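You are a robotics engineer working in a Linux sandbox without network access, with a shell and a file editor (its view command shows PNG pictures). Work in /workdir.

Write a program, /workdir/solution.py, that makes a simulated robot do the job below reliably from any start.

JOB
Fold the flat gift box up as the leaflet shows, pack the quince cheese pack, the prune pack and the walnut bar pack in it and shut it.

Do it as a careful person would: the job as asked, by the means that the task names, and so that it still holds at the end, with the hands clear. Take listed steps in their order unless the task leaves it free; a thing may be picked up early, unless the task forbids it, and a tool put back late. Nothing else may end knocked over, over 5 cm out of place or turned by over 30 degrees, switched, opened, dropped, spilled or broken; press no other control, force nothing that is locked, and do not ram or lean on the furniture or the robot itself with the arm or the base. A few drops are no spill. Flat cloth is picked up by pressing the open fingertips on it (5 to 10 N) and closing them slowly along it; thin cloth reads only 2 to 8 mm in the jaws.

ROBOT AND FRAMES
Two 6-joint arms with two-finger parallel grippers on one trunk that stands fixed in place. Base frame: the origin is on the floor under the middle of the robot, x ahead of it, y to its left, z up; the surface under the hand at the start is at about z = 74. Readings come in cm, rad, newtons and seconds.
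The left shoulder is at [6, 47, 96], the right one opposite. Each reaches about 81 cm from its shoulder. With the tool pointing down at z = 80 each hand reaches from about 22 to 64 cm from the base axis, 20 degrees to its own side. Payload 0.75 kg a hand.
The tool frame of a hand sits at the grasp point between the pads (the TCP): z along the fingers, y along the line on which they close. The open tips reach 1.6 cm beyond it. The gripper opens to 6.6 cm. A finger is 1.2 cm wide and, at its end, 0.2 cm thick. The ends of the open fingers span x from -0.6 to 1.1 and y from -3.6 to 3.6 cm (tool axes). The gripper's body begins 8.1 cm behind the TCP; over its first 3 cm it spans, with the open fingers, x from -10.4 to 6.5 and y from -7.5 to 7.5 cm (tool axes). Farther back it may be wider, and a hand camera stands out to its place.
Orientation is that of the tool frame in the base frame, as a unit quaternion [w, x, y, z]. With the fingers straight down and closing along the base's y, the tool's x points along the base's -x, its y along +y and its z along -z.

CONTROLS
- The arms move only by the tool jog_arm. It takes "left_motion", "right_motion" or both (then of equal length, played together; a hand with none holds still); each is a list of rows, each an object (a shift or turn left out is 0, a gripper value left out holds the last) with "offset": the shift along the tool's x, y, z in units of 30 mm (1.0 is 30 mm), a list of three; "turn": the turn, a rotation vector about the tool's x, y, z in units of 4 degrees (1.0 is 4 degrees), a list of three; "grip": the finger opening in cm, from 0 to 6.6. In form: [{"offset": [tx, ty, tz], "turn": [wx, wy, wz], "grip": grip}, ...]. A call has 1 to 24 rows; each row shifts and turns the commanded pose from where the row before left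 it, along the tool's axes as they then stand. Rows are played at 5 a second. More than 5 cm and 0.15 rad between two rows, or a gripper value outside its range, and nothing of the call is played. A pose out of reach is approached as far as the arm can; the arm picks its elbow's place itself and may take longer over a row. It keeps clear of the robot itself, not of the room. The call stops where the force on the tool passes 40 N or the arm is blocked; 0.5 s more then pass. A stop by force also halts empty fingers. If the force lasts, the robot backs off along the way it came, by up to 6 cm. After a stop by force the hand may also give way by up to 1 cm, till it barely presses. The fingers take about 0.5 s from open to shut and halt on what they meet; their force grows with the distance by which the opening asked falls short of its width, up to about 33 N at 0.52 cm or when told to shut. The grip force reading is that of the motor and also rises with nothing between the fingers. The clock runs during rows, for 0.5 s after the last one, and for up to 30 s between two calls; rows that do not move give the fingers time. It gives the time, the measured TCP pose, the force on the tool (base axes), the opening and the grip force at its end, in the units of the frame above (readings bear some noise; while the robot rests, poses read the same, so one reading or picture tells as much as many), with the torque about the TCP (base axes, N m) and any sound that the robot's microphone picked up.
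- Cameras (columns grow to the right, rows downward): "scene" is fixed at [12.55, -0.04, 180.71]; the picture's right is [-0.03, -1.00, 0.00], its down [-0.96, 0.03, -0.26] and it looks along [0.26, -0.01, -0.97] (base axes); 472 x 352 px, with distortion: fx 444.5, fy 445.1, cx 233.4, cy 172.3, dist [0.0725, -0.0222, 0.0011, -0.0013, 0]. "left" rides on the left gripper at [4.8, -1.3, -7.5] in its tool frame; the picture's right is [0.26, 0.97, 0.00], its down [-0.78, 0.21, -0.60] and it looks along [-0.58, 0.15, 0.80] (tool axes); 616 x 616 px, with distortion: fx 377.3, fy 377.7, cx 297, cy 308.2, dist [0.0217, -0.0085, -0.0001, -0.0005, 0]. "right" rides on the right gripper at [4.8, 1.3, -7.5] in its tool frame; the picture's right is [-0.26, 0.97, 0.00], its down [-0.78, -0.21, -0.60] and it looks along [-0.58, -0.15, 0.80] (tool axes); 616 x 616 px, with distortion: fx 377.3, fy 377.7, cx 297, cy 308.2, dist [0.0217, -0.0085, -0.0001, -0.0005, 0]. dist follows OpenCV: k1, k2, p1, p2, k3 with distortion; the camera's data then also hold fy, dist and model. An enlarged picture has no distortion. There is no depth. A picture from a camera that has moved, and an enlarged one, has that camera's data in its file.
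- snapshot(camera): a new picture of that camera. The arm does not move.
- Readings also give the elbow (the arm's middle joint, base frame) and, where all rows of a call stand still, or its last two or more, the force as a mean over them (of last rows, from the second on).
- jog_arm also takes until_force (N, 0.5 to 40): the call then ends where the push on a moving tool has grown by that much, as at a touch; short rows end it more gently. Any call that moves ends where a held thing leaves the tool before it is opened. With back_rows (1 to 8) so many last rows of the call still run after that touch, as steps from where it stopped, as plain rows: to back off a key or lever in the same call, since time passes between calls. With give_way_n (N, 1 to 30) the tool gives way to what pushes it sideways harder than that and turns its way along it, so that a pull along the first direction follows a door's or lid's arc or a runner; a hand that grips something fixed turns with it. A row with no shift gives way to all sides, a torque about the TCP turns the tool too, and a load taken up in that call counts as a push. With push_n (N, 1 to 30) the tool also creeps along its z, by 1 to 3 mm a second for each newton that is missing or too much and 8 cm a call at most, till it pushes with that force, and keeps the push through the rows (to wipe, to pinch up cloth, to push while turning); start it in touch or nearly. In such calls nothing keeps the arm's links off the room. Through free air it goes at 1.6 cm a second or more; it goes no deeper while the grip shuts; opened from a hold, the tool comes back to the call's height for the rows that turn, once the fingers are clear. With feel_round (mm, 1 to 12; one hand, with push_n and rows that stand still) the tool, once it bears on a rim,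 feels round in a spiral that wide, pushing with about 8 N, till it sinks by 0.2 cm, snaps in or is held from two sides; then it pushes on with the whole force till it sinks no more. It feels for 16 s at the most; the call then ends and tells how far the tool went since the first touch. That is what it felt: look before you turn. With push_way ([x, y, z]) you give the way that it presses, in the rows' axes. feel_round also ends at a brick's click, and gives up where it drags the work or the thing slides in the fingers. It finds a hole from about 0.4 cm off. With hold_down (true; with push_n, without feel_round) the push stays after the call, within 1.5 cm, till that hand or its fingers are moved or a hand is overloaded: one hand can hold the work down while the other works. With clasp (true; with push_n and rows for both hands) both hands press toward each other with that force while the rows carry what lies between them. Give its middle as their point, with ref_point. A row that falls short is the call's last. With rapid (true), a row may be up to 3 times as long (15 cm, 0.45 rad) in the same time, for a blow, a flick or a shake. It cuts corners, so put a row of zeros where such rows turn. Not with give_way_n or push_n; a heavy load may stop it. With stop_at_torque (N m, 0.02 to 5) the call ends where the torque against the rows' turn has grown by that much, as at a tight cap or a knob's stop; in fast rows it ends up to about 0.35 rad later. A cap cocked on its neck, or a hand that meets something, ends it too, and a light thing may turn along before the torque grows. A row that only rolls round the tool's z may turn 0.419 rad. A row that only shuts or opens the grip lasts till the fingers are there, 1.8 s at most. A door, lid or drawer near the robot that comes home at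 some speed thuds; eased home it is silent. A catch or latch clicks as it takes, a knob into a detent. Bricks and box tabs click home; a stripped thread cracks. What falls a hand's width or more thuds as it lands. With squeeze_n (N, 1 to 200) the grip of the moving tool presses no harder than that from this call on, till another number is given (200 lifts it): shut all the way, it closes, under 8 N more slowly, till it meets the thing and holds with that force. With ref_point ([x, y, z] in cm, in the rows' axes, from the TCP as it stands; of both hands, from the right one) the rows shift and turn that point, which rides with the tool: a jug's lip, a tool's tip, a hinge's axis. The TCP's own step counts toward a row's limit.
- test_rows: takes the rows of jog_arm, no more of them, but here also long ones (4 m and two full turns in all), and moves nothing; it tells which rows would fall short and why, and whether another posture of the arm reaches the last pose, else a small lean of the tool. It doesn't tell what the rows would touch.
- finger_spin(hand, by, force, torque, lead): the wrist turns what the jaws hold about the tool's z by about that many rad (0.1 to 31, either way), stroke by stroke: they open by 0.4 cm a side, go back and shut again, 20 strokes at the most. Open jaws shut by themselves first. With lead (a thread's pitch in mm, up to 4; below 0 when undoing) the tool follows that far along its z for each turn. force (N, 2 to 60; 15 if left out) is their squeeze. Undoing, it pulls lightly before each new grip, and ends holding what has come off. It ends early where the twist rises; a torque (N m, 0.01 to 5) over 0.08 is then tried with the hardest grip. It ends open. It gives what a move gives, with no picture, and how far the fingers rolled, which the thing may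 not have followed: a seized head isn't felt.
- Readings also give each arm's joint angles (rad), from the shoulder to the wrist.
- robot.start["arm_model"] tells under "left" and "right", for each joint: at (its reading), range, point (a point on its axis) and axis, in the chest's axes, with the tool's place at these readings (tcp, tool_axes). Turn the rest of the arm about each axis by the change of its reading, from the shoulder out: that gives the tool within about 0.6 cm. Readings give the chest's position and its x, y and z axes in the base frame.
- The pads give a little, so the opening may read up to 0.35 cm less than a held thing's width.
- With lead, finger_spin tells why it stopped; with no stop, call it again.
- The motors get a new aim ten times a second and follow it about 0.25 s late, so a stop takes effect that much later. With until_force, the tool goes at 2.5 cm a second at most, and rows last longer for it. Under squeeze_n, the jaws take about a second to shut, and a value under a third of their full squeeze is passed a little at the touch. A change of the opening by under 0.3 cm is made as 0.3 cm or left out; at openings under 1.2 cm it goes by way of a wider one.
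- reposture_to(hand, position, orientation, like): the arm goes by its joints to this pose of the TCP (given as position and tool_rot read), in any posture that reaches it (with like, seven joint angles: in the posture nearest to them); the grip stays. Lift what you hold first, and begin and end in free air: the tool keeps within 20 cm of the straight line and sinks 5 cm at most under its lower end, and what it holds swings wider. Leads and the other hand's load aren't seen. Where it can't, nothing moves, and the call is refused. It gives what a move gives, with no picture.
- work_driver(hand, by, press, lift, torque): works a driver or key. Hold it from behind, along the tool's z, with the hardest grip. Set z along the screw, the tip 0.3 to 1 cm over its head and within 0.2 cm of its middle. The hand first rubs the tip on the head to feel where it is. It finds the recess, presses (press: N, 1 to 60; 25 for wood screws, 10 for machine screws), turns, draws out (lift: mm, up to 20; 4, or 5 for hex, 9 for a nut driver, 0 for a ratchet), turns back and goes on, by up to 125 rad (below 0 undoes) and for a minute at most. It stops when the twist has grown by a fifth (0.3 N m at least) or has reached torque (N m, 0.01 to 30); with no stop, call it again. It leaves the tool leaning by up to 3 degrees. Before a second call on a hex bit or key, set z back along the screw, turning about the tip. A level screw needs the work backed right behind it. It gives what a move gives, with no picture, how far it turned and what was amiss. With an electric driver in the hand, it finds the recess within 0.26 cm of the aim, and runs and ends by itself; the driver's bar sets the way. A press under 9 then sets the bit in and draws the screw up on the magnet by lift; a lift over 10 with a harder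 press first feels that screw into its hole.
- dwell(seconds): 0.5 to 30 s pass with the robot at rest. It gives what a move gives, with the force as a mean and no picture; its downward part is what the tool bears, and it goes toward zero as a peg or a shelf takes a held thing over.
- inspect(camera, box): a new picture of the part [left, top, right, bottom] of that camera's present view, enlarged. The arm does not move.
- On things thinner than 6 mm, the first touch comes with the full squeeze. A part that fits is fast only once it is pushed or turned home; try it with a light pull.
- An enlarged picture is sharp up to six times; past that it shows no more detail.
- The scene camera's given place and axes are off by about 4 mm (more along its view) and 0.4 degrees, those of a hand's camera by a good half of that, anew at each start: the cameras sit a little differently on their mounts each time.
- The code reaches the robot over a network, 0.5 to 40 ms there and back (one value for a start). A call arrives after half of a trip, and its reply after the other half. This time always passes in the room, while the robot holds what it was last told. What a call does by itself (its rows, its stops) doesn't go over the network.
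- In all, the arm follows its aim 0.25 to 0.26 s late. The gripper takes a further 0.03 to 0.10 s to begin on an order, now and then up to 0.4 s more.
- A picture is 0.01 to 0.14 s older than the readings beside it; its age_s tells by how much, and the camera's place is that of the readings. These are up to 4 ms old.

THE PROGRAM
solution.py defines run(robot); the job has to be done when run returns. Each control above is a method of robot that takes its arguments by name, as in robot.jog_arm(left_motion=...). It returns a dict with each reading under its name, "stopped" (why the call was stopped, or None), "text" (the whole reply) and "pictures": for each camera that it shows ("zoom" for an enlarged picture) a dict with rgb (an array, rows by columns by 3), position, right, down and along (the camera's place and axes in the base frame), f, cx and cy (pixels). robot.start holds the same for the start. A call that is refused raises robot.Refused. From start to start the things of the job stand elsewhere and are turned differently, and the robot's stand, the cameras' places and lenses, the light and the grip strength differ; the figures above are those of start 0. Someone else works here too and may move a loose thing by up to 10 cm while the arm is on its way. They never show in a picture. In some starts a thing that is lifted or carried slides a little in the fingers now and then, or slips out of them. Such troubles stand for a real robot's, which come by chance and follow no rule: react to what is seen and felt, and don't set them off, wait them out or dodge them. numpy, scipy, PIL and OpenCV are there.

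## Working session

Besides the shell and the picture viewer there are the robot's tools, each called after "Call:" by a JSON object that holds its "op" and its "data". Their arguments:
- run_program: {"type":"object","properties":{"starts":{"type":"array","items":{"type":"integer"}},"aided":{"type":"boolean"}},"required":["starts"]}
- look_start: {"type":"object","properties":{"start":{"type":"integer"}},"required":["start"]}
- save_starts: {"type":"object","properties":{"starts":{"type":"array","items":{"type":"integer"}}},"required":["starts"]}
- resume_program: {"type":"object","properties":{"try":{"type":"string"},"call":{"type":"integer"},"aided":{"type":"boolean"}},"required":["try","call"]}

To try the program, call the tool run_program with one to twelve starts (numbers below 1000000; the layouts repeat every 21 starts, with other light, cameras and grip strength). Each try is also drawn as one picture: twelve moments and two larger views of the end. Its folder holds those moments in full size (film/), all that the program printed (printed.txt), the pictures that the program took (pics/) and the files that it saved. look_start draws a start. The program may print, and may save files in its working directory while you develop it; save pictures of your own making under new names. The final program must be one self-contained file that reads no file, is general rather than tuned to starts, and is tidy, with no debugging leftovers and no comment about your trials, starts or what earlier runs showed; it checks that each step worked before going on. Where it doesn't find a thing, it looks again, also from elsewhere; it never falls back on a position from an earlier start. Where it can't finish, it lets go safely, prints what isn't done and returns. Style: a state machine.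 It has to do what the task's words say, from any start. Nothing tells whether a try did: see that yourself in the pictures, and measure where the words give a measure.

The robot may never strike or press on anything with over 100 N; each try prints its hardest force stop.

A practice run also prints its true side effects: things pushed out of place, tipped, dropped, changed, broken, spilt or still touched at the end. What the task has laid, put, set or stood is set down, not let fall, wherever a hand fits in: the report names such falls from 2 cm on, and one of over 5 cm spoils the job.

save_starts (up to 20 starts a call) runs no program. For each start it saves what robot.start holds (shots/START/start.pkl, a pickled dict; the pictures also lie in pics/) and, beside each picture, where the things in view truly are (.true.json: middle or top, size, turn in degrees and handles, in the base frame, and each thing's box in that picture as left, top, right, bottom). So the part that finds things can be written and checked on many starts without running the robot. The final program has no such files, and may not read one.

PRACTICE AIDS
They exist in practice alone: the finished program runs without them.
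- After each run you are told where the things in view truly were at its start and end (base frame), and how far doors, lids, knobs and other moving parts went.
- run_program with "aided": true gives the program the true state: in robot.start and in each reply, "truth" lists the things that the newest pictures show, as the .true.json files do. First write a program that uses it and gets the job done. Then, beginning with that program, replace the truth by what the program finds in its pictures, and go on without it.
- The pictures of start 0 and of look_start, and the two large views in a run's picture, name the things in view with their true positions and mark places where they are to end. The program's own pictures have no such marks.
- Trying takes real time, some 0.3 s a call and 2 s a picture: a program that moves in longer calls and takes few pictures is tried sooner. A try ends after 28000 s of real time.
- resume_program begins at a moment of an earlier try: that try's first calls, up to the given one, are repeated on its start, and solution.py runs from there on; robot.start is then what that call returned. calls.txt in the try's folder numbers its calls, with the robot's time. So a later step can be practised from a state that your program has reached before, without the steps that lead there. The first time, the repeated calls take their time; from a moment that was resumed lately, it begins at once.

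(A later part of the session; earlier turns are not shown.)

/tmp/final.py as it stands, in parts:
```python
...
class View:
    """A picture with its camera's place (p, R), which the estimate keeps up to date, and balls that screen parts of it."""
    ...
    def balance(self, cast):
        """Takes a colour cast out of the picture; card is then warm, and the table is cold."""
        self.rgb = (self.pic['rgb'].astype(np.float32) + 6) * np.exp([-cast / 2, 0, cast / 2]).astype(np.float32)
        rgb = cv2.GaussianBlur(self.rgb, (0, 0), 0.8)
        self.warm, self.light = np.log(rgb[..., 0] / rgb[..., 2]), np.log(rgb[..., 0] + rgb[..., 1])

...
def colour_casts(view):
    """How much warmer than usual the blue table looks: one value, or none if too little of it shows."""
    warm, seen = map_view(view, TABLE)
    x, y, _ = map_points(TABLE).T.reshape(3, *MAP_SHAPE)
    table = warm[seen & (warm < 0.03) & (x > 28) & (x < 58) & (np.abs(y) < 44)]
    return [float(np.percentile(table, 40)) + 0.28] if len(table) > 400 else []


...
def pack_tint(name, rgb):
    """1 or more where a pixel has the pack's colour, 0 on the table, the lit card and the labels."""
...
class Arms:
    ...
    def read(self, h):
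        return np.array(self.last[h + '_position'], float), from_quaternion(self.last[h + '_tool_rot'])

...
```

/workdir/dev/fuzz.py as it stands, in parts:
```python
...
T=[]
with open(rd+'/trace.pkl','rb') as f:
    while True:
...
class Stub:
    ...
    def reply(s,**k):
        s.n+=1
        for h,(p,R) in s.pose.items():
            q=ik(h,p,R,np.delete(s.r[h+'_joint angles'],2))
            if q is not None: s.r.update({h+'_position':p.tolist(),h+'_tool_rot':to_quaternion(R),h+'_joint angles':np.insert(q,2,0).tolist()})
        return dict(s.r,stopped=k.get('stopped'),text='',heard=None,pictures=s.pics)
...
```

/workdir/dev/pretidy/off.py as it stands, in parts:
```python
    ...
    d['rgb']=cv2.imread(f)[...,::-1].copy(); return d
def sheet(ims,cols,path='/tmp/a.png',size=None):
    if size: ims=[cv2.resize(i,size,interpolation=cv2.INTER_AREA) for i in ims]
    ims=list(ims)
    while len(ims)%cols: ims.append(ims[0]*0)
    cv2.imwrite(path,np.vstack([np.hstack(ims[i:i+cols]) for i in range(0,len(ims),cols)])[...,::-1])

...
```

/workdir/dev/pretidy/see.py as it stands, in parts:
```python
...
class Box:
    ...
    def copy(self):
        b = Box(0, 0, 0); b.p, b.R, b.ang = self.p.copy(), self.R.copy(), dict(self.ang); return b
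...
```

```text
truly, at the end (base frame, cm): flat gift box wall top middle [36.8, -15.7, 79.3], turned to 89.7 degrees (shut 90.0, open 0.0); flat gift box front wall middle [36.8, -16.0, 76.7], turned to 89.4 degrees (shut 90.0, open 0.0); flat gift box inner wall middle [36.7, -15.3, 76.7], turned to 89.5 degrees (shut 90.0, open 0.0); flat gift box lid flap middle [36.7, -14.9, 76.8], turned to 86.4 degrees (shut 90.0, open 0.0); flat gift box left side middle [27.5, -7.4, 76.7], turned to 89.4 degrees (shut 90.0, open 0.0); flat gift box left lid wing middle [28.0, -7.0, 77.1], turned to 89.5 degrees (shut 90.0, open 0.0); flat gift box lid middle [36.1, -6.1, 79.1], turned to 93.4 degrees (shut 90.0, open 0.0)
truly, parts that move: flat gift box front wall turns from 90 (shut) to 0 (open) degrees: -0 at the start, -1.2 to 90.4 on the way, 89.4 at the end; flat gift box left side turns from 90 (shut) to 0 (open) degrees: 0 at the start, 0 to 147.7 on the way, 89.4 at the end; flat gift box left front ear turns from 90 (shut) to 0 (open) degrees: -0 at the start, -31.9 to 150.9 on the way, 89.6 at the end; flat gift box wall top turns from 90 (shut) to 0 (open) degrees: -0 at the start, -1.4 to 97.4 on the way, 89.7 at the end; flat gift box inner wall turns from 90 (shut) to 0 (open) degrees: 0 at the start, -6.3 to 108.7 on the way, 89.5 at the end; flat gift box right side turns from 90 (shut) to 0 (open) degrees: 0 at the start, 0 to 145.6 on the way, 89.4 at the end; flat gift box back wall turns from 90 (shut) to 0 (open) degrees: -0 at the start, -3.1 to 90.6 on the way, 87.8 at the end; flat gift box right front ear turns from 90 (shut) to 0 (open) degrees: -0 at the start, -26.1 to 149.1 on the way, 89.6 at the end
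The box is folded, packed and shut.

start 45: the program ran to its end; ended at 1169 s after 607 calls; force stops 0; side effects: none; picture: runs/058_start45/film.png
truly, at the start (base frame, cm): flat gift box middle [39.6, 4.9, 74.1], turned -27.0 degrees; quince cheese pack middle [40.3, -20.4, 75.1], turned -167.0 degrees; flat gift box inside top [39.7, 5.1, 74.3], turned -27.0 degrees; prune pack middle [28.4, -23.5, 75.1], turned -88.0 degrees; walnut bar pack middle [48.8, -29.6, 75.0], turned -5.0 degrees; flat gift box left side middle [29.6, 10.0, 74.1], turned to 0.0 degrees (shut 90.0, open 0.0); flat gift box front wall middle [34.3, -5.5, 74.1], turned to -0.0 degrees (shut 90.0, open 0.0); flat gift box left front ear middle [24.3, -0.5, 74.1], turned to -0.0 degrees (shut 90.0, open 0.0); flat gift box wall top middle [33.0, -8.1, 74.1], turned to -0.0 degrees (shut 90.0, open 0.0); flat gift box back wall middle [44.9, 15.4, 74.1], turned to -0.0 degrees (shut 90.0, open 0.0); flat gift box right side middle [49.6, -0.2, 74.1], turned to 0.0 degrees (shut 90.0, open 0.0); flat gift box left back ear middle [34.9, 20.4, 74.1], turned to 0.0 degrees (shut 90.0, open 0.0); flat gift box inner wall middle [31.7, -10.7, 74.1], turned to 0.0 degrees (shut 90.0, open 0.0); flat gift box right front ear middle [44.3, -10.6, 74.1], turned to -0.0 degrees (shut 90.0, open 0.0); flat gift box right back ear middle [54.8, 10.3, 74.1], turned to 0.0 degrees (shut 90.0, open 0.0); flat gift box lid middle [49.9, 25.4, 74.1], turned to 0.0 degrees (shut 90.0, open 0.0)
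truly, at the end (base frame, cm): flat gift box middle [37.8, -3.7, 74.1], turned -5.0 degrees; quince cheese pack middle [41.2, -0.7, 75.4], turned -95.0 degrees; flat gift box inside top [37.8, -3.5, 74.3], turned -5.0 degrees; prune pack middle [29.1, -28.2, 75.1], turned -86.0 degrees; walnut bar pack middle [48.8, -29.6, 75.0], turned -5.0 degrees; flat gift box wall top middle [37.0, -12.5, 79.3], turned to 88.9 degrees (shut 90.0, open 0.0); flat gift box front wall middle [37.0, -12.8, 76.7], turned to 89.4 degrees (shut 90.0, open 0.0); flat gift box inner wall middle [37.1, -12.1, 76.8], turned to 90.3 degrees (shut 90.0, open 0.0); flat gift box left side middle [29.2, -2.9, 76.7], turned to 89.2 degrees (shut 90.0, open 0.0); flat gift box lid flap middle [39.6, 17.1, 94.0], turned to 66.6 degrees (shut 90.0, open 0.0); flat gift box right side middle [46.5, -4.4, 76.7], turned to 89.2 degrees (shut 90.0, open 0.0); flat gift box left lid wing middle [31.2, 12.9, 86.3], turned to 95.2 degrees (shut 90.0, open 0.0); flat gift box left back ear middle [32.8, 5.6, 76.7], turned to 91.6 degrees (shut 90.0, open 0.0); flat gift box lid middle [39.3, 13.7, 85.0], turned to 15.9 degrees (shut 90.0, open 0.0); flat gift box right back ear middle [44.4, 4.5, 76.7], turned to 92.7 degrees (shut 90.0, open 0.0); flat gift box back wall middle [38.8, 7.4, 75.9], turned to 42.4 degrees (shut 90.0, open 0.0)
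truly, parts that move: flat gift box left side turns from 90 (shut) to 0 (open) degrees: 0 at the start, 0 to 142.3 on the way, 89.2 at the end; flat gift box front wall turns from 90 (shut) to 0 (open) degrees: -0 at the start, -1.2 to 90.5 on the way, 89.4 at the end; flat gift box left front ear turns from 90 (shut) to 0 (open) degrees: -0 at the start, -17 to 150.2 on the way, 89.6 at the end; flat gift box wall top turns from 90 (shut) to 0 (open) degrees: -0 at the start, -0.3 to 97.2 on the way, 88.9 at the end; flat gift box back wall turns from 90 (shut) to 0 (open) degrees: -0 at the start, -2.1 to 90.6 on the way, 42.4 at the end; flat gift box right side turns from 90 (shut) to 0 (open) degrees: 0 at the start, 0 to 145.7 on the way, 89.2 at the end; flat gift box left back ear turns from 90 (shut) to 0 (open) degrees: 0 at the start, -17 to 155.1 on the way, 91.6 at the end; flat gift box inner wall turns from 90 (shut) to 0 (open) degrees: 0 at the start, -6.2 to 109.6 on the way, 90.3 at the end
Not done: the step "pack" and all after it, since the quince pack is not in sight.

start 46: the program ran to its end; ended at 1252 s after 592 calls; force stops 0; side effects: none; picture: runs/058_start46/film.png
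truly, at the start (base frame, cm): flat gift box middle [33.0, 15.4, 74.1], turned -26.0 degrees; quince cheese pack middle [25.8, -31.3, 75.1], turned 14.0 degrees; flat gift box inside top [33.1, 15.6, 74.3], turned -26.0 degrees; prune pack middle [28.7, -18.6, 75.1], turned -90.0 degrees; walnut bar pack middle [42.6, -15.8, 75.0], turned -29.0 degrees; flat gift box front wall middle [27.8, 4.9, 74.1], turned to -0.0 degrees (shut 90.0, open 0.0); flat gift box right side middle [43.1, 10.5, 74.1], turned to 0.0 degrees (shut 90.0, open 0.0); flat gift box right front ear middle [37.9, -0.1, 74.1], turned to -0.0 degrees (shut 90.0, open 0.0); flat gift box wall top middle [26.5, 2.3, 74.1], turned to -0.0 degrees (shut 90.0, open 0.0); flat gift box inner wall middle [25.3, -0.2, 74.1], turned to 0.0 degrees (shut 90.0, open 0.0); flat gift box left side middle [22.9, 20.4, 74.1], turned to 0.0 degrees (shut 90.0, open 0.0); flat gift box left front ear middle [17.8, 9.8, 74.1], turned to -0.0 degrees (shut 90.0, open 0.0); flat gift box back wall middle [38.2, 25.9, 74.1], turned to -0.0 degrees (shut 90.0, open 0.0); flat gift box right back ear middle [48.2, 20.9, 74.1], turned to 0.0 degrees (shut 90.0, open 0.0); flat gift box left back ear middle [28.1, 30.8, 74.1], turned to 0.0 degrees (shut 90.0, open 0.0); flat gift box lid middle [43.1, 36.0, 74.1], turned to 0.0 degrees (shut 90.0, open 0.0)
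truly, at the end (base frame, cm): flat gift box middle [36.0, -6.5, 74.1], turned 3.0 degrees; flat gift box wall top middle [36.5, -15.3, 79.3], turned to 87.8 degrees (shut 90.0, open 0.0); flat gift box front wall middle [36.5, -15.7, 76.7], turned to 89.4 degrees (shut 90.0, open 0.0); flat gift box inner wall middle [36.5, -15.0, 76.8], turned to 91.3 degrees (shut 90.0, open 0.0); flat gift box lid flap middle [36.5, -14.5, 76.9], turned to 87.4 degrees (shut 90.0, open 0.0)
truly, parts that move: flat gift box front wall turns from 90 (shut) to 0 (open) degrees: -0 at the start, -1.1 to 90.4 on the way, 89.4 at the end; flat gift box right side turns from 90 (shut) to 0 (open) degrees: 0 at the start, 0 to 147.1 on the way, 89.4 at the end; flat gift box right front ear turns from 90 (shut) to 0 (open) degrees: -0 at the start, -28.7 to 149.8 on the way, 89.6 at the end; flat gift box wall top turns from 90 (shut) to 0 (open) degrees: -0 at the start, -2.2 to 96.7 on the way, 87.8 at the end; flat gift box inner wall turns from 90 (shut) to 0 (open) degrees: 0 at the start, -4.6 to 110 on the way, 91.3 at the end; flat gift box left side turns from 90 (shut) to 0 (open) degrees: 0 at the start, 0 to 148.3 on the way, 89.4 at the end; flat gift box left front ear turns from 90 (shut) to 0 (open) degrees: -0 at the start, -28 to 151.6 on the way, 89.6 at the end; flat gift box back wall turns from 90 (shut) to 0 (open) degrees: -0 at the start, -2.2 to 90.5 on the way, 88.2 at the end
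The box is folded, packed and shut.

start 47: the program ran to its end; ended at 1239 s after 577 calls; force stops 0; side effects: none; picture: runs/058_start47/film.png
truly, at the start (base frame, cm): flat gift box middle [33.8, 5.1, 74.1], turned -8.0 degrees; quince cheese pack middle [29.9, -26.1, 75.1], turned -164.0 degrees; flat gift box inside top [33.8, 5.3, 74.3], turned -8.0 degrees; prune pack middle [32.3, -41.4, 75.1], turned -73.0 degrees; walnut bar pack middle [42.2, -21.1, 75.0], turned 80.0 degrees; flat gift box front wall middle [32.1, -6.5, 74.1], turned to -0.0 degrees (shut 90.0, open 0.0); flat gift box left front ear middle [21.0, -4.9, 74.1], turned to -0.0 degrees (shut 90.0, open 0.0); flat gift box wall top middle [31.7, -9.3, 74.1], turned to -0.0 degrees (shut 90.0, open 0.0); flat gift box left side middle [22.6, 6.7, 74.1], turned to 0.0 degrees (shut 90.0, open 0.0); flat gift box inner wall middle [31.3, -12.1, 74.1], turned to 0.0 degrees (shut 90.0, open 0.0); flat gift box right front ear middle [43.2, -8.1, 74.1], turned to -0.0 degrees (shut 90.0, open 0.0); flat gift box right side middle [44.9, 3.6, 74.1], turned to 0.0 degrees (shut 90.0, open 0.0); flat gift box back wall middle [35.4, 16.8, 74.1], turned to -0.0 degrees (shut 90.0, open 0.0); flat gift box left back ear middle [24.3, 18.3, 74.1], turned to 0.0 degrees (shut 90.0, open 0.0); flat gift box right back ear middle [46.5, 15.1, 74.1], turned to 0.0 degrees (shut 90.0, open 0.0); flat gift box lid middle [37.0, 27.8, 74.1], turned to 0.0 degrees (shut 90.0, open 0.0)
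truly, at the end (base frame, cm): flat gift box middle [37.3, -5.4, 74.1], turned 0.0 degrees; flat gift box wall top middle [37.4, -14.2, 79.3], turned to 88.7 degrees (shut 90.0, open 0.0); flat gift box left front ear middle [31.6, -14.2, 76.7], turned to 89.6 degrees (shut 90.0, open 0.0); flat gift box front wall middle [37.4, -14.6, 76.7], turned to 89.4 degrees (shut 90.0, open 0.0); flat gift box inner wall middle [37.4, -13.8, 76.8], turned to 90.5 degrees (shut 90.0, open 0.0); flat gift box lid flap middle [37.4, -13.4, 77.1], turned to 87.5 degrees (shut 90.0, open 0.0)
truly, parts that move: flat gift box front wall turns from 90 (shut) to 0 (open) degrees: -0 at the start, -1 to 90.5 on the way, 89.4 at the end; flat gift box left front ear turns from 90 (shut) to 0 (open) degrees: -0 at the start, -28.4 to 151.2 on the way, 89.6 at the end; flat gift box wall top turns from 90 (shut) to 0 (open) degrees: -0 at the start, -1.5 to 97.3 on the way, 88.7 at the end; flat gift box left side turns from 90 (shut) to 0 (open) degrees: 0 at the start, 0 to 147 on the way, 89.3 at the end; flat gift box inner wall turns from 90 (shut) to 0 (open) degrees: 0 at the start, -7.4 to 108.8 on the way, 90.5 at the end; flat gift box right front ear turns from 90 (shut) to 0 (open) degrees: -0 at the start, -27.9 to 150.2 on the way, 89.6 at the end; flat gift box right side turns from 90 (shut) to 0 (open) degrees: 0 at the start, 0 to 146.4 on the way, 89.3 at the end; flat gift box back wall turns from 90 (shut) to 0 (open) degrees: -0 at the start, -2.1 to 90.6 on the way, 87.8 at the end
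The box is folded, packed and shut.

start 48: the program ran to its end; ended at 1186 s after 579 calls; force stops 1, the hardest at 40 N; side effects: none; picture: runs/058_start48/film.png
truly, at the start (base frame, cm): flat gift box middle [40.5, 8.1, 74.1], turned -19.0 degrees; quince cheese pack middle [38.3, -21.9, 75.1], turned 1.0 degrees; flat gift box inside top [40.5, 8.2, 74.3], turned -19.0 degrees; prune pack middle [40.8, -35.4, 75.1], turned 69.0 degrees; walnut bar pack middle [52.0, -18.3, 75.0], turned -28.0 degrees; flat gift box inner wall middle [34.8, -8.4, 74.1], turned to 0.0 degrees (shut 90.0, open 0.0); flat gift box wall top middle [35.7, -5.7, 74.1], turned to -0.0 degrees (shut 90.0, open 0.0); flat gift box left side middle [29.9, 11.8, 74.1], turned to 0.0 degrees (shut 90.0, open 0.0); flat gift box front wall middle [36.6, -3.0, 74.1], turned to -0.0 degrees (shut 90.0, open 0.0); flat gift box right front ear middle [47.2, -6.7, 74.1], turned to -0.0 degrees (shut 90.0, open 0.0); flat gift box left front ear middle [26.1, 0.6, 74.1], turned to -0.0 degrees (shut 90.0, open 0.0); flat gift box back wall middle [44.3, 19.2, 74.1], turned to -0.0 degrees (shut 90.0, open 0.0); flat gift box left back ear middle [33.7, 22.8, 74.1], turned to 0.0 degrees (shut 90.0, open 0.0); flat gift box right side middle [51.1, 4.4, 74.1], turned to 0.0 degrees (shut 90.0, open 0.0); flat gift box right back ear middle [54.9, 15.4, 74.1], turned to 0.0 degrees (shut 90.0, open 0.0); flat gift box lid middle [48.0, 29.7, 74.1], turned to 0.0 degrees (shut 90.0, open 0.0)
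truly, at the end (base frame, cm): flat gift box middle [36.6, -7.6, 74.1], turned 1.0 degrees; flat gift box inside top [36.6, -7.4, 74.3], turned 1.0 degrees; flat gift box wall top middle [36.8, -16.4, 79.3], turned to 90.5 degrees (shut 90.0, open 0.0); flat gift box front wall middle [36.8, -16.8, 76.7], turned to 89.4 degrees (shut 90.0, open 0.0); flat gift box inner wall middle [36.8, -16.0, 76.7], turned to 88.7 degrees (shut 90.0, open 0.0); flat gift box lid flap middle [36.8, -15.6, 76.5], turned to 85.3 degrees (shut 90.0, open 0.0); flat gift box left side middle [28.0, -7.7, 76.7], turned to 89.6 degrees (shut 90.0, open 0.0); flat gift box lid middle [36.6, -6.9, 78.9], turned to 94.4 degrees (shut 90.0, open 0.0); flat gift box left lid wing middle [28.4, -7.3, 76.9], turned to 90.0 degrees (shut 90.0, open 0.0); flat gift box right side middle [45.3, -7.4, 76.7], turned to 89.6 degrees (shut 90.0, open 0.0); flat gift box right lid wing middle [44.8, -7.0, 76.9], turned to 90.0 degrees (shut 90.0, open 0.0)
truly, parts that move: flat gift box inner wall turns from 90 (shut) to 0 (open) degrees: 0 at the start, -2.9 to 110.5 on the way, 88.7 at the end; flat gift box wall top turns from 90 (shut) to 0 (open) degrees: -0 at the start, -2.5 to 97 on the way, 90.5 at the end; flat gift box left side turns from 90 (shut) to 0 (open) degrees: 0 at the start, 0 to 150 on the way, 89.6 at the end; flat gift box front wall turns from 90 (shut) to 0 (open) degrees: -0 at the start, -2.4 to 90.5 on the way, 89.4 at the end; flat gift box right front ear turns from 90 (shut) to 0 (open) degrees: -0 at the start, -27.9 to 149.3 on the way, 89.6 at the end; flat gift box left front ear turns from 90 (shut) to 0 (open) degrees: -0 at the start, -41.5 to 150.9 on the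 way, 89.6 at the end; flat gift box back wall turns from 90 (shut) to 0 (open) degrees: -0 at the start, -2.1 to 90.6 on the way, 87.7 at the end; flat gift box left back ear turns from 90 (shut) to 0 (open) degrees: 0 at the start, -41.5 to 157.6 on the way, 89.7 at the end
The box is folded, packed and shut.

start 49: the program ran to its end; ended at 1241 s after 571 calls; force stops 0; side effects: none; picture: runs/058_start49/film.png
truly, at the start (base frame, cm): flat gift box middle [26.2, 8.6, 74.1], turned -11.0 degrees; quince cheese pack middle [26.8, -17.3, 75.1], turned 14.0 degrees; flat gift box inside top [26.3, 8.8, 74.3], turned -11.0 degrees; prune pack middle [30.2, -28.1, 75.1], turned -146.0 degrees; walnut bar pack middle [44.7, -28.8, 75.0], turned -144.0 degrees; flat gift box front wall middle [24.0, -2.9, 74.1], turned to -0.0 degrees (shut 90.0, open 0.0); flat gift box wall top middle [23.5, -5.7, 74.1], turned to -0.0 degrees (shut 90.0, open 0.0); flat gift box right front ear middle [35.0, -5.0, 74.1], turned to -0.0 degrees (shut 90.0, open 0.0); flat gift box right side middle [37.3, 6.5, 74.1], turned to 0.0 degrees (shut 90.0, open 0.0); flat gift box inner wall middle [23.0, -8.5, 74.1], turned to 0.0 degrees (shut 90.0, open 0.0); flat gift box left side middle [15.2, 10.7, 74.1], turned to 0.0 degrees (shut 90.0, open 0.0); flat gift box back wall middle [28.4, 20.1, 74.1], turned to -0.0 degrees (shut 90.0, open 0.0); flat gift box right back ear middle [39.4, 18.0, 74.1], turned to 0.0 degrees (shut 90.0, open 0.0); flat gift box left back ear middle [17.4, 22.2, 74.1], turned to 0.0 degrees (shut 90.0, open 0.0); flat gift box lid middle [30.5, 31.1, 74.1], turned to 0.0 degrees (shut 90.0, open 0.0); flat gift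 box right lid wing middle [40.6, 29.6, 74.1], turned to 0.0 degrees (shut 90.0, open 0.0)
truly, at the end (base frame, cm): flat gift box middle [36.0, -7.1, 74.1], turned 4.0 degrees; flat gift box inside top [36.0, -7.0, 74.3], turned 4.0 degrees; box leaflet middle [63.1, 19.8, 87.3], turned -75.0 degrees
truly, parts that move: flat gift box front wall turns from 90 (shut) to 0 (open) degrees: -0 at the start, -1.8 to 90.5 on the way, 89.4 at the end; flat gift box wall top turns from 90 (shut) to 0 (open) degrees: -0 at the start, -0.2 to 91.8 on the way, 89.5 at the end; flat gift box right front ear turns from 90 (shut) to 0 (open) degrees: -0 at the start, -26.6 to 149.1 on the way, 89.6 at the end; flat gift box right side turns from 90 (shut) to 0 (open) degrees: 0 at the start, 0 to 145.8 on the way, 89.7 at the end; flat gift box inner wall turns from 90 (shut) to 0 (open) degrees: 0 at the start, -6.3 to 110 on the way, 89.7 at the end; flat gift box left side turns from 90 (shut) to 0 (open) degrees: 0 at the start, 0 to 148.3 on the way, 89.7 at the end; flat gift box back wall turns from 90 (shut) to 0 (open) degrees: -0 at the start, -2.1 to 90.6 on the way, 87.7 at the end; flat gift box right back ear turns from 90 (shut) to 0 (open) degrees: 0 at the start, -26.6 to 157 on the way, 89.6 at the end
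The box is folded, packed and shut.

start 50: the program ran to its end; ended at 1163 s after 542 calls; force stops 0; side effects: none; picture: runs/058_start50/film.png
truly, at the start (base frame, cm): flat gift box middle [41.7, 14.9, 74.1], turned 19.0 degrees; quince cheese pack middle [51.5, -31.0, 75.1], turned -104.0 degrees; flat gift box inside top [41.7, 15.0, 74.3], turned 19.0 degrees; prune pack middle [39.8, -31.9, 75.1], turned -149.0 degrees; walnut bar pack middle [44.9, -17.0, 75.0], turned 144.0 degrees; flat gift box left side middle [31.1, 11.3, 74.1], turned to 0.0 degrees (shut 90.0, open 0.0); flat gift box left front ear middle [34.9, 0.2, 74.1], turned to -0.0 degrees (shut 90.0, open 0.0); flat gift box left back ear middle [27.4, 22.3, 74.1], turned to 0.0 degrees (shut 90.0, open 0.0); flat gift box front wall middle [45.5, 3.8, 74.1], turned to -0.0 degrees (shut 90.0, open 0.0); flat gift box wall top middle [46.4, 1.0, 74.1], turned to -0.0 degrees (shut 90.0, open 0.0); flat gift box inner wall middle [47.3, -1.7, 74.1], turned to 0.0 degrees (shut 90.0, open 0.0); flat gift box back wall middle [38.0, 26.0, 74.1], turned to -0.0 degrees (shut 90.0, open 0.0); flat gift box right side middle [52.4, 18.5, 74.1], turned to 0.0 degrees (shut 90.0, open 0.0); flat gift box left lid wing middle [24.6, 33.6, 74.1], turned to 0.0 degrees (shut 90.0, open 0.0); flat gift box right front ear middle [56.1, 7.3, 74.1], turned to -0.0 degrees (shut 90.0, open 0.0); flat gift box lid middle [34.4, 36.6, 74.1], turned to 0.0 degrees (shut 90.0, open 0.0)
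truly, at the end (base frame, cm): flat gift box inside top [37.2, -5.9, 74.3], turned -5.0 degrees; flat gift box wall top middle [36.4, -14.8, 79.3], turned to 89.7 degrees (shut 90.0, open 0.0); flat gift box front wall middle [36.4, -15.2, 76.7], turned to 89.4 degrees (shut 90.0, open 0.0); flat gift box inner wall middle [36.4, -14.5, 76.7], turned to 89.5 degrees (shut 90.0, open 0.0); flat gift box lid flap middle [36.5, -14.0, 76.5], turned to 86.1 degrees (shut 90.0, open 0.0)
truly, parts that move: flat gift box left side turns from 90 (shut) to 0 (open) degrees: 0 at the start, 0 to 148 on the way, 89.6 at the end; flat gift box left front ear turns from 90 (shut) to 0 (open) degrees: -0 at the start, -33 to 151 on the way, 89.6 at the end; flat gift box left back ear turns from 90 (shut) to 0 (open) degrees: 0 at the start, -33 to 156.9 on the way, 90.3 at the end; flat gift box front wall turns from 90 (shut) to 0 (open) degrees: -0 at the start, -0.4 to 90.3 on the way, 89.4 at the end; flat gift box wall top turns from 90 (shut) to 0 (open) degrees: -0 at the start, -0.1 to 94.8 on the way, 89.7 at the end; flat gift box inner wall turns from 90 (shut) to 0 (open) degrees: 0 at the start, -7.8 to 110 on the way, 89.5 at the end; flat gift box back wall turns from 90 (shut) to 0 (open) degrees: -0 at the start, -2.1 to 90.6 on the way, 88.3 at the end; flat gift box right side turns from 90 (shut) to 0 (open) degrees: 0 at the start, 0 to 146.2 on the way, 89.6 at the end
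The box is folded, packed and shut.

start 51: the program ran to its end; ended at 1196 s after 571 calls; force stops 0; side effects: none; picture: runs/058_start51/film.png
truly, at the start (base frame, cm): flat gift box middle [46.2, 8.3, 74.1], turned -14.0 degrees; quince cheese pack middle [35.4, -18.5, 75.1], turned -65.0 degrees; flat gift box inside top [46.2, 8.5, 74.3], turned -14.0 degrees; prune pack middle [41.1, -34.3, 75.1], turned -165.0 degrees; walnut bar pack middle [49.0, -23.1, 75.0], turned 125.0 degrees; flat gift box left side middle [35.3, 11.1, 74.1], turned to 0.0 degrees (shut 90.0, open 0.0); flat gift box left front ear middle [32.4, -0.3, 74.1], turned to -0.0 degrees (shut 90.0, open 0.0); flat gift box front wall middle [43.3, -3.1, 74.1], turned to -0.0 degrees (shut 90.0, open 0.0); flat gift box left back ear middle [38.2, 22.4, 74.1], turned to 0.0 degrees (shut 90.0, open 0.0); flat gift box wall top middle [42.6, -5.9, 74.1], turned to -0.0 degrees (shut 90.0, open 0.0); flat gift box inner wall middle [41.9, -8.6, 74.1], turned to 0.0 degrees (shut 90.0, open 0.0); flat gift box back wall middle [49.1, 19.7, 74.1], turned to -0.0 degrees (shut 90.0, open 0.0); flat gift box right side middle [57.1, 5.5, 74.1], turned to 0.0 degrees (shut 90.0, open 0.0); flat gift box right front ear middle [54.1, -5.9, 74.1], turned to -0.0 degrees (shut 90.0, open 0.0); flat gift box left lid wing middle [42.1, 33.4, 74.1], turned to 0.0 degrees (shut 90.0, open 0.0); flat gift box right back ear middle [59.9, 16.8, 74.1], turned to 0.0 degrees (shut 90.0, open 0.0)
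truly, at the end (base frame, cm): flat gift box middle [37.5, -7.1, 74.1], turned 1.0 degrees; flat gift box wall top middle [37.7, -15.9, 79.3], turned to 89.5 degrees (shut 90.0, open 0.0); flat gift box front wall middle [37.7, -16.2, 76.7], turned to 89.4 degrees (shut 90.0, open 0.0); flat gift box inner wall middle [37.7, -15.5, 76.7], turned to 89.7 degrees (shut 90.0, open 0.0); flat gift box lid flap middle [37.7, -15.1, 77.0], turned to 86.8 degrees (shut 90.0, open 0.0); flat gift box lid middle [37.5, -6.4, 79.2], turned to 93.0 degrees (shut 90.0, open 0.0); flat gift box left side middle [28.9, -7.2, 76.7], turned to 89.7 degrees (shut 90.0, open 0.0); flat gift box left lid wing middle [29.3, -6.8, 77.2], turned to 90.3 degrees (shut 90.0, open 0.0)
truly, parts that move: flat gift box left side turns from 90 (shut) to 0 (open) degrees: 0 at the start, 0 to 153.9 on the way, 89.7 at the end; flat gift box left front ear turns from 90 (shut) to 0 (open) degrees: -0 at the start, -55.8 to 150.5 on the way, 89.6 at the end; flat gift box front wall turns from 90 (shut) to 0 (open) degrees: -0 at the start, -2.3 to 90.5 on the way, 89.4 at the end; flat gift box left back ear turns from 90 (shut) to 0 (open) degrees: 0 at the start, -55.7 to 157.1 on the way, 89.5 at the end; flat gift box wall top turns from 90 (shut) to 0 (open) degrees: -0 at the start, -2.6 to 96 on the way, 89.5 at the end; flat gift box inner wall turns from 90 (shut) to 0 (open) degrees: 0 at the start, -1.9 to 103.9 on the way, 89.7 at the end; flat gift box back wall turns from 90 (shut) to 0 (open) degrees: -0 at the start, -2.1 to 90.5 on the way, 87.6 at the end; flat gift box right side turns from 90 (shut) to 0 (open) degrees: 0 at the start, 0 to 145.5 on the way, 89.3 at the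 end
The box is folded, packed and shut.

start 52: the program ran to its end; ended at 1141 s after 527 calls; force stops 0; side effects: none; picture: runs/058_start52/film.png
truly, at the start (base frame, cm): flat gift box middle [43.8, -0.8, 74.1], turned 18.0 degrees; quince cheese pack middle [26.1, -21.6, 75.1], turned 92.0 degrees; flat gift box inside top [43.7, -0.6, 74.3], turned 18.0 degrees; prune pack middle [38.3, -33.3, 75.1], turned 83.0 degrees; walnut bar pack middle [52.8, -30.9, 75.0], turned -129.0 degrees; flat gift box left back ear middle [29.5, 6.9, 74.1], turned to 0.0 degrees (shut 90.0, open 0.0); flat gift box back wall middle [40.2, 10.4, 74.1], turned to -0.0 degrees (shut 90.0, open 0.0); flat gift box left side middle [33.1, -4.2, 74.1], turned to 0.0 degrees (shut 90.0, open 0.0); flat gift box left lid wing middle [26.9, 18.2, 74.1], turned to 0.0 degrees (shut 90.0, open 0.0); flat gift box left front ear middle [36.7, -15.4, 74.1], turned to -0.0 degrees (shut 90.0, open 0.0); flat gift box lid middle [36.7, 21.0, 74.1], turned to 0.0 degrees (shut 90.0, open 0.0); flat gift box right back ear middle [50.8, 13.8, 74.1], turned to 0.0 degrees (shut 90.0, open 0.0); flat gift box right side middle [54.4, 2.7, 74.1], turned to 0.0 degrees (shut 90.0, open 0.0); flat gift box front wall middle [47.4, -12.0, 74.1], turned to -0.0 degrees (shut 90.0, open 0.0); flat gift box inner wall middle [49.1, -17.4, 74.1], turned to 0.0 degrees (shut 90.0, open 0.0); flat gift box wall top middle [48.2, -14.7, 74.1], turned to -0.0 degrees (shut 90.0, open 0.0)
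truly, at the end (base frame, cm): flat gift box middle [37.0, -6.2, 74.1], turned -4.0 degrees; flat gift box inside top [37.0, -6.0, 74.3], turned -4.0 degrees; flat gift box wall top middle [36.3, -15.0, 79.3], turned to 90.4 degrees (shut 90.0, open 0.0); flat gift box front wall middle [36.3, -15.3, 76.7], turned to 89.4 degrees (shut 90.0, open 0.0); flat gift box inner wall middle [36.3, -14.6, 76.7], turned to 88.8 degrees (shut 90.0, open 0.0); flat gift box lid flap middle [36.4, -14.2, 76.5], turned to 85.3 degrees (shut 90.0, open 0.0)
truly, parts that move: flat gift box left back ear turns from 90 (shut) to 0 (open) degrees: 0 at the start, -27.9 to 157.7 on the way, 89.5 at the end; flat gift box back wall turns from 90 (shut) to 0 (open) degrees: -0 at the start, -3.4 to 90.6 on the way, 87.7 at the end; flat gift box left side turns from 90 (shut) to 0 (open) degrees: 0 at the start, 0 to 146.2 on the way, 89.6 at the end; flat gift box left lid wing turns from 90 (shut) to 0 (open) degrees: 0 at the start, 0 to 156.1 on the way, 92.3 at the end; flat gift box left front ear turns from 90 (shut) to 0 (open) degrees: -0 at the start, -27.9 to 151.5 on the way, 89.6 at the end; flat gift box lid turns from 90 (shut) to 0 (open) degrees: 0 at the start, -2 to 94.4 on the way, 94.4 at the end; flat gift box right back ear turns from 90 (shut) to 0 (open) degrees: 0 at the start, -27.9 to 157.4 on the way, 89.5 at the end; flat gift box right side turns from 90 (shut) to 0 (open) degrees: 0 at the start, 0 to 146.6 on the way, 89.6 at the end
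The box is folded, packed and shut.
```

```bash
cd /workdir/runs/058_start45; ls; ls pics | wc -l; ls pics | grep png | tail -70 | tr '\n' ' '; tail -100 calls.txt | cut -c1-70 | awk '{printf "%s | ", $0} END{print ""}' | cut -c1-2500
```

```text
calls.txt
film
film.png
pics
printed.txt
solution.py
350
476_zoom.png 485_zoom.png 487_right.png 493_left.png 494_zoom.png 503_zoom.png 505_right.png 521_zoom.png 523_right.png 532_scene.png 533_zoom.png 535_right.png 538_right.png 542_right.png 548_right.png 550_scene.png 551_zoom.png 553_right.png 555_right.png 557_right.png 559_right.png 561_right.png 565_zoom.png 566_scene.png 567_zoom.png 569_right.png 571_right.png 573_right.png 575_right.png 577_right.png 581_zoom.png 582_scene.png 583_zoom.png 585_right.png 587_right.png 589_right.png 591_right.png 593_right.png 597_zoom.png 598_scene.png 599_zoom.png 601_right.png 603_right.png 605_right.png 607_right.png 609_right.png 613_zoom.png 614_scene.png 615_zoom.png 617_right.png 619_right.png 621_right.png 623_right.png 625_right.png 629_zoom.png 630_scene.png 631_zoom.png 633_right.png 635_right.png 637_right.png 639_right.png 641_right.png 645_zoom.png 646_scene.png 647_zoom.png 649_right.png 651_right.png 653_right.png 655_right.png 657_right.png 508 1056.8 s jog_arm | 509 1056.8 s snapshot | 510 1059.0 s jog_arm | 511 1059.0 s snapshot | 512 1061.8 s jog_arm | 513 1062.6 s reposture_to | 514 1063.4 s reposture_to | 515 1063.4 s inspect | 516 1063.6 s snapshot | 517 1063.7 s inspect | 518 1067.7 s jog_arm | 519 1067.7 s snapshot | 520 1069.2 s jog_arm | 521 1069.2 s snapshot | 522 1072.5 s jog_arm | 523 1072.5 s snapshot | 524 1075.1 s jog_arm | 525 1075.1 s snapshot | 526 1077.2 s jog_arm | 527 1077.2 s snapshot | 528 1080.1 s jog_arm | 529 1080.8 s reposture_to | 530 1081.6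 s reposture_to | 531 1081.6 s inspect | 532 1081.8 s snapshot | 533 1081.9 s inspect | 534 1085.9 s jog_arm | 535 1085.9 s snapshot | 536 1087.4 s jog_arm | 537 1087.4 s snapshot | 538 1090.7 s jog_arm | 539 1090.7 s snapshot | 540 1093.3 s jog_arm | 541 1093.3 s snapshot | 542 1095.4 s jog_arm | 543 1095.4 s snapshot | 544 1098.2 s jog_arm | 545 1098.9 s reposture_to | 546 1099.8 s reposture_to | 547 1099.8 s inspect | 548 1100.0 s snapshot | 549 1100.0 s inspect | 550 1104.2 s jog_arm | 551 1104.2 s snapshot | 552 1105.8 s jog_arm | 553 1105.8 s snapshot | 554 1109.0 s jog_arm | 555 1109.0 s snapshot | 556 1111.7 s jog_arm | 557 1111.7 s snapshot | 558 1113.8 s jog_arm | 559 1113.8 s snapshot | 560 1116.7 s jog_arm | 561 1117.4 s reposture_to | 562 1118.2 s reposture_to | 563 1118.2 s inspect | 564 1118.4 s snapshot | 565 1118.5 s inspect | 566 1122.7 s jog_arm | 567 1122.7 s snapshot | 568 1124.1 s jog_arm | 569 1124.1 s snapshot | 570 1127.4 s jog_arm | 571 1127.4 s snapshot | 572 1130.0 s jog_arm | 573 1130.0 s snapshot | 574 1132.2 s jog_arm | 575 1132.2 s snapshot | 576 1135.0 s jog_arm | 577 1135.8 s reposture_to | 578 1136.6 s reposture_to | 579 1136.6 s inspect | 580 1136.7 s snapshot | 581 1136.8 s inspect | 582 1140.9 s jog_arm | 583 1141.0 s snapshot | 584 1142.4 s jog_arm | 585 1142.4 s snapshot | 586 1145.7 s jog_arm | 587 1145.7 s snapshot | 588 1148.3 s jog_arm | 589 1148.3 s snapshot | 590 1150.5 s jog_arm | 591 1150.5 s snapshot | 592 1153.3 s jog_arm | 593 1154.0 s reposture_to | 594 1154.8 s reposture_to | 595 1154.8 s inspect | 596 1155.0 s snapshot | 597 1155.1 s inspect | 598 1159.4 s jog_arm | 599 1159.4 s snapshot | 600 1160.9 s jog_arm | 601 1160.9 s snapshot | 602 1164.1 s jog_arm | 603 1164.1 s snapshot | 604 1166.7 s jog_arm | 605 1166.7 s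 snapshot | 606 1168.9 s jog_arm | 607 1169.0 s snapshot | 
```

View /workdir/runs/058_start45/film.png

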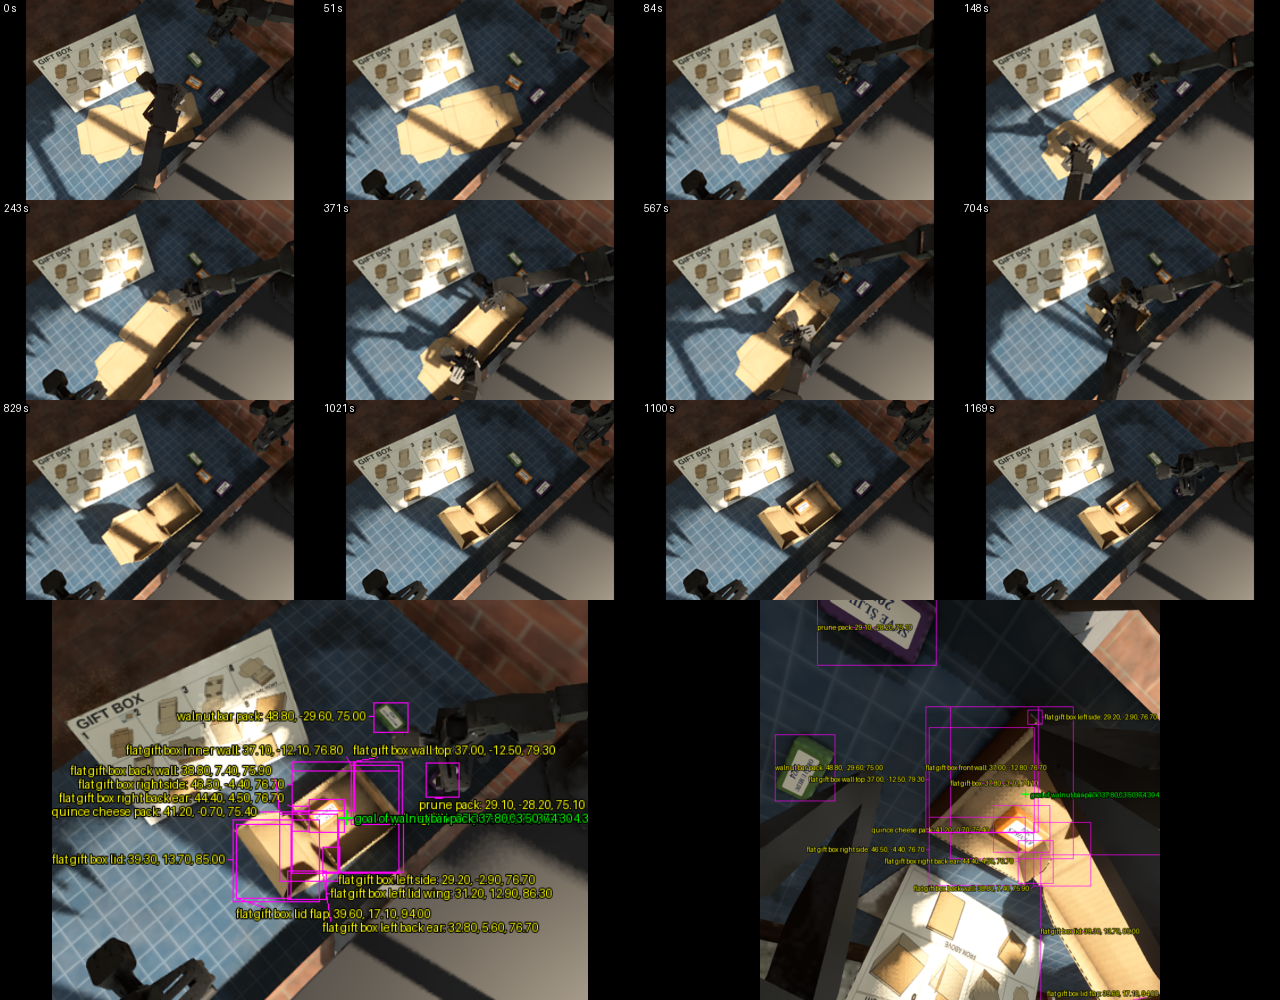

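```bash
cd /workdir/runs/058_start45/pics; python3 - <<'EOF'
import cv2,numpy as np
ims=[]
for n in ('548_right','551_zoom','553_right','555_right','550_scene','565_zoom'):
    im=cv2.imread(n+'.png'); h,w=im.shape[:2]; s=430/max(h,w); im=cv2.resize(im,None,fx=s,fy=s,interpolation=cv2.INTER_AREA)
    c=np.zeros((430,430,3),np.uint8); c[:im.shape[0],:im.shape[1]]=im[:430,:430]; cv2.putText(c,n,(4,14),0,.5,(0,255,0)); ims.append(c)
cv2.imwrite('/tmp/a.png',np.vstack([np.hstack(ims[:3]),np.hstack(ims[3:])]))
EOF
```

```text
(no output)
```

View /tmp/a.png

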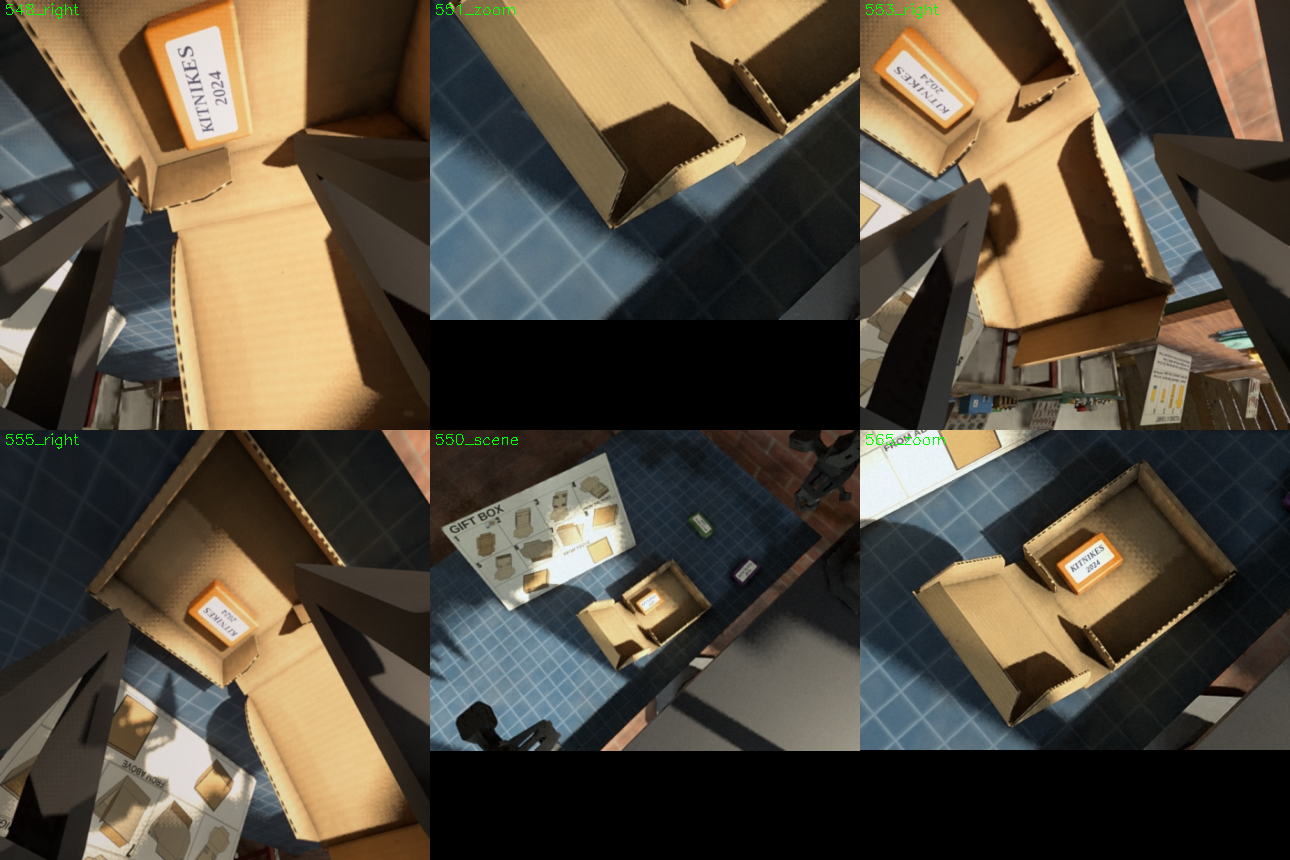

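```bash
cd /workdir/dev; cat > off.py <<'EOF'
import sys,json,pickle,glob,os
for _f in ('base','kin','model','see','plan','arms','job','task','dbg'): exec(open(f'/workdir/dev/{_f}.py').read())
def load(f):
    d=json.load(open(f.replace('.png','.json')))
    for k in ('position','right','down','along','dist'):
        if k in d: d[k]=np.array(d[k],float)
    d['rgb']=cv2.imread(f)[...,::-1].copy(); return d
def sheet(ims,cols,path='/tmp/a.png',size=None):
    if size: ims=[cv2.resize(i,size,interpolation=cv2.INTER_AREA) for i in ims]
    ims=list(ims)
    while len(ims)%cols: ims.append(ims[0]*0)
    cv2.imwrite(path,np.vstack([np.hstack(ims[i:i+cols]) for i in range(0,len(ims),cols)])[...,::-1])
def rundir(n): return '/workdir/runs/'+n
def trace(n):
    out=[]
    with open(rundir(n)+'/trace.pkl','rb') as f:
        while True:
            try: out.append(pickle.load(f))
            except EOFError: return out
def picn(n,run):
    d=pickle.load(open(rundir(run)+f'/pic{n}.pkl','rb')); d['rgb']=cv2.imdecode(d['rgb'],-1); return d
EOF
cat > /tmp/t1.py <<'EOF'
exec(open('/workdir/dev/off.py').read())
ims=[]
P='/workdir/runs/058_start45/pics/'
cast={'scene':np.median(colour_casts(View(load(P+'550_scene.png'),'scene'))),'right':np.median(colour_casts(View(load(P+'559_right.png'),'right')) or [0])}
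print(cast)
for n in ('548_right','555_right','565_zoom'):
    v=View(load(P+n+'.png'),'scene'); v.balance(cast['right' if 'right' in n else 'scene'])
    t=pack_tint('quince',v.rgb)
    ims+=[v.pic['rgb'],np.dstack([np.clip(t*80,0,255).astype(np.uint8)]*3),np.dstack([np.clip((v.warm+.3)*300,0,255).astype(np.uint8)]*3)]
sheet(ims,3,size=(330,300))
v=View(load(P+'548_right.png'),'scene')
for tag,(x,y) in dict(pack=(320,20),packside=(235,130),label=(320,60),lit=(400,120),shadow=(195,110),wall=(590,100),ear=(270,260),deep=(560,200)).items(): print(tag,v.pic['rgb'][y-2:y+3,x-2:x+3].mean((0,1)).round(),v.warm[y,x].round(2))
EOF
python3 /tmp/t1.py; cat /workdir/runs/055_start*/log.txt | grep "pack quince" | grep "in box" | awk '{print $4,$5}' | sort | uniq -c | tr '\n' ';'; head -c 700 /workdir/runs/058_start45/pics/548_right.json
```

```text
{'scene': np.float64(-0.08958169937133786), 'right': np.float64(-0.004518957138061497)}
pack [233. 149.  66.] 1.21
packside [117.  57.  15.] 1.82
label [232. 171. 100.] 0.89
lit [239. 205. 144.] 0.49
shadow [80. 48. 20.] 1.18
wall [65. 38. 15.] 1.2
ear [161. 119.  72.] 0.76
deep [42. 29. 17.] 0.67
      2 r 0.58;      1 r 0.87;      9 r 1.00;      1 s 0.71;      3 s 1.00;{"position": [39.44, -7.31, 91.69], "right": [-0.8745, 0.4643, 0.1403], "down": [0.4027, 0.5336, 0.7437], "along": [0.2704, 0.7068, -0.6536], "f": 377.3, "cx": 297.0, "cy": 308.2, "fy": 377.7, "dist": [0.0217, -0.0085, -0.0001, -0.0005, 0], "model": "radial", "age_s": 0.034}
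```

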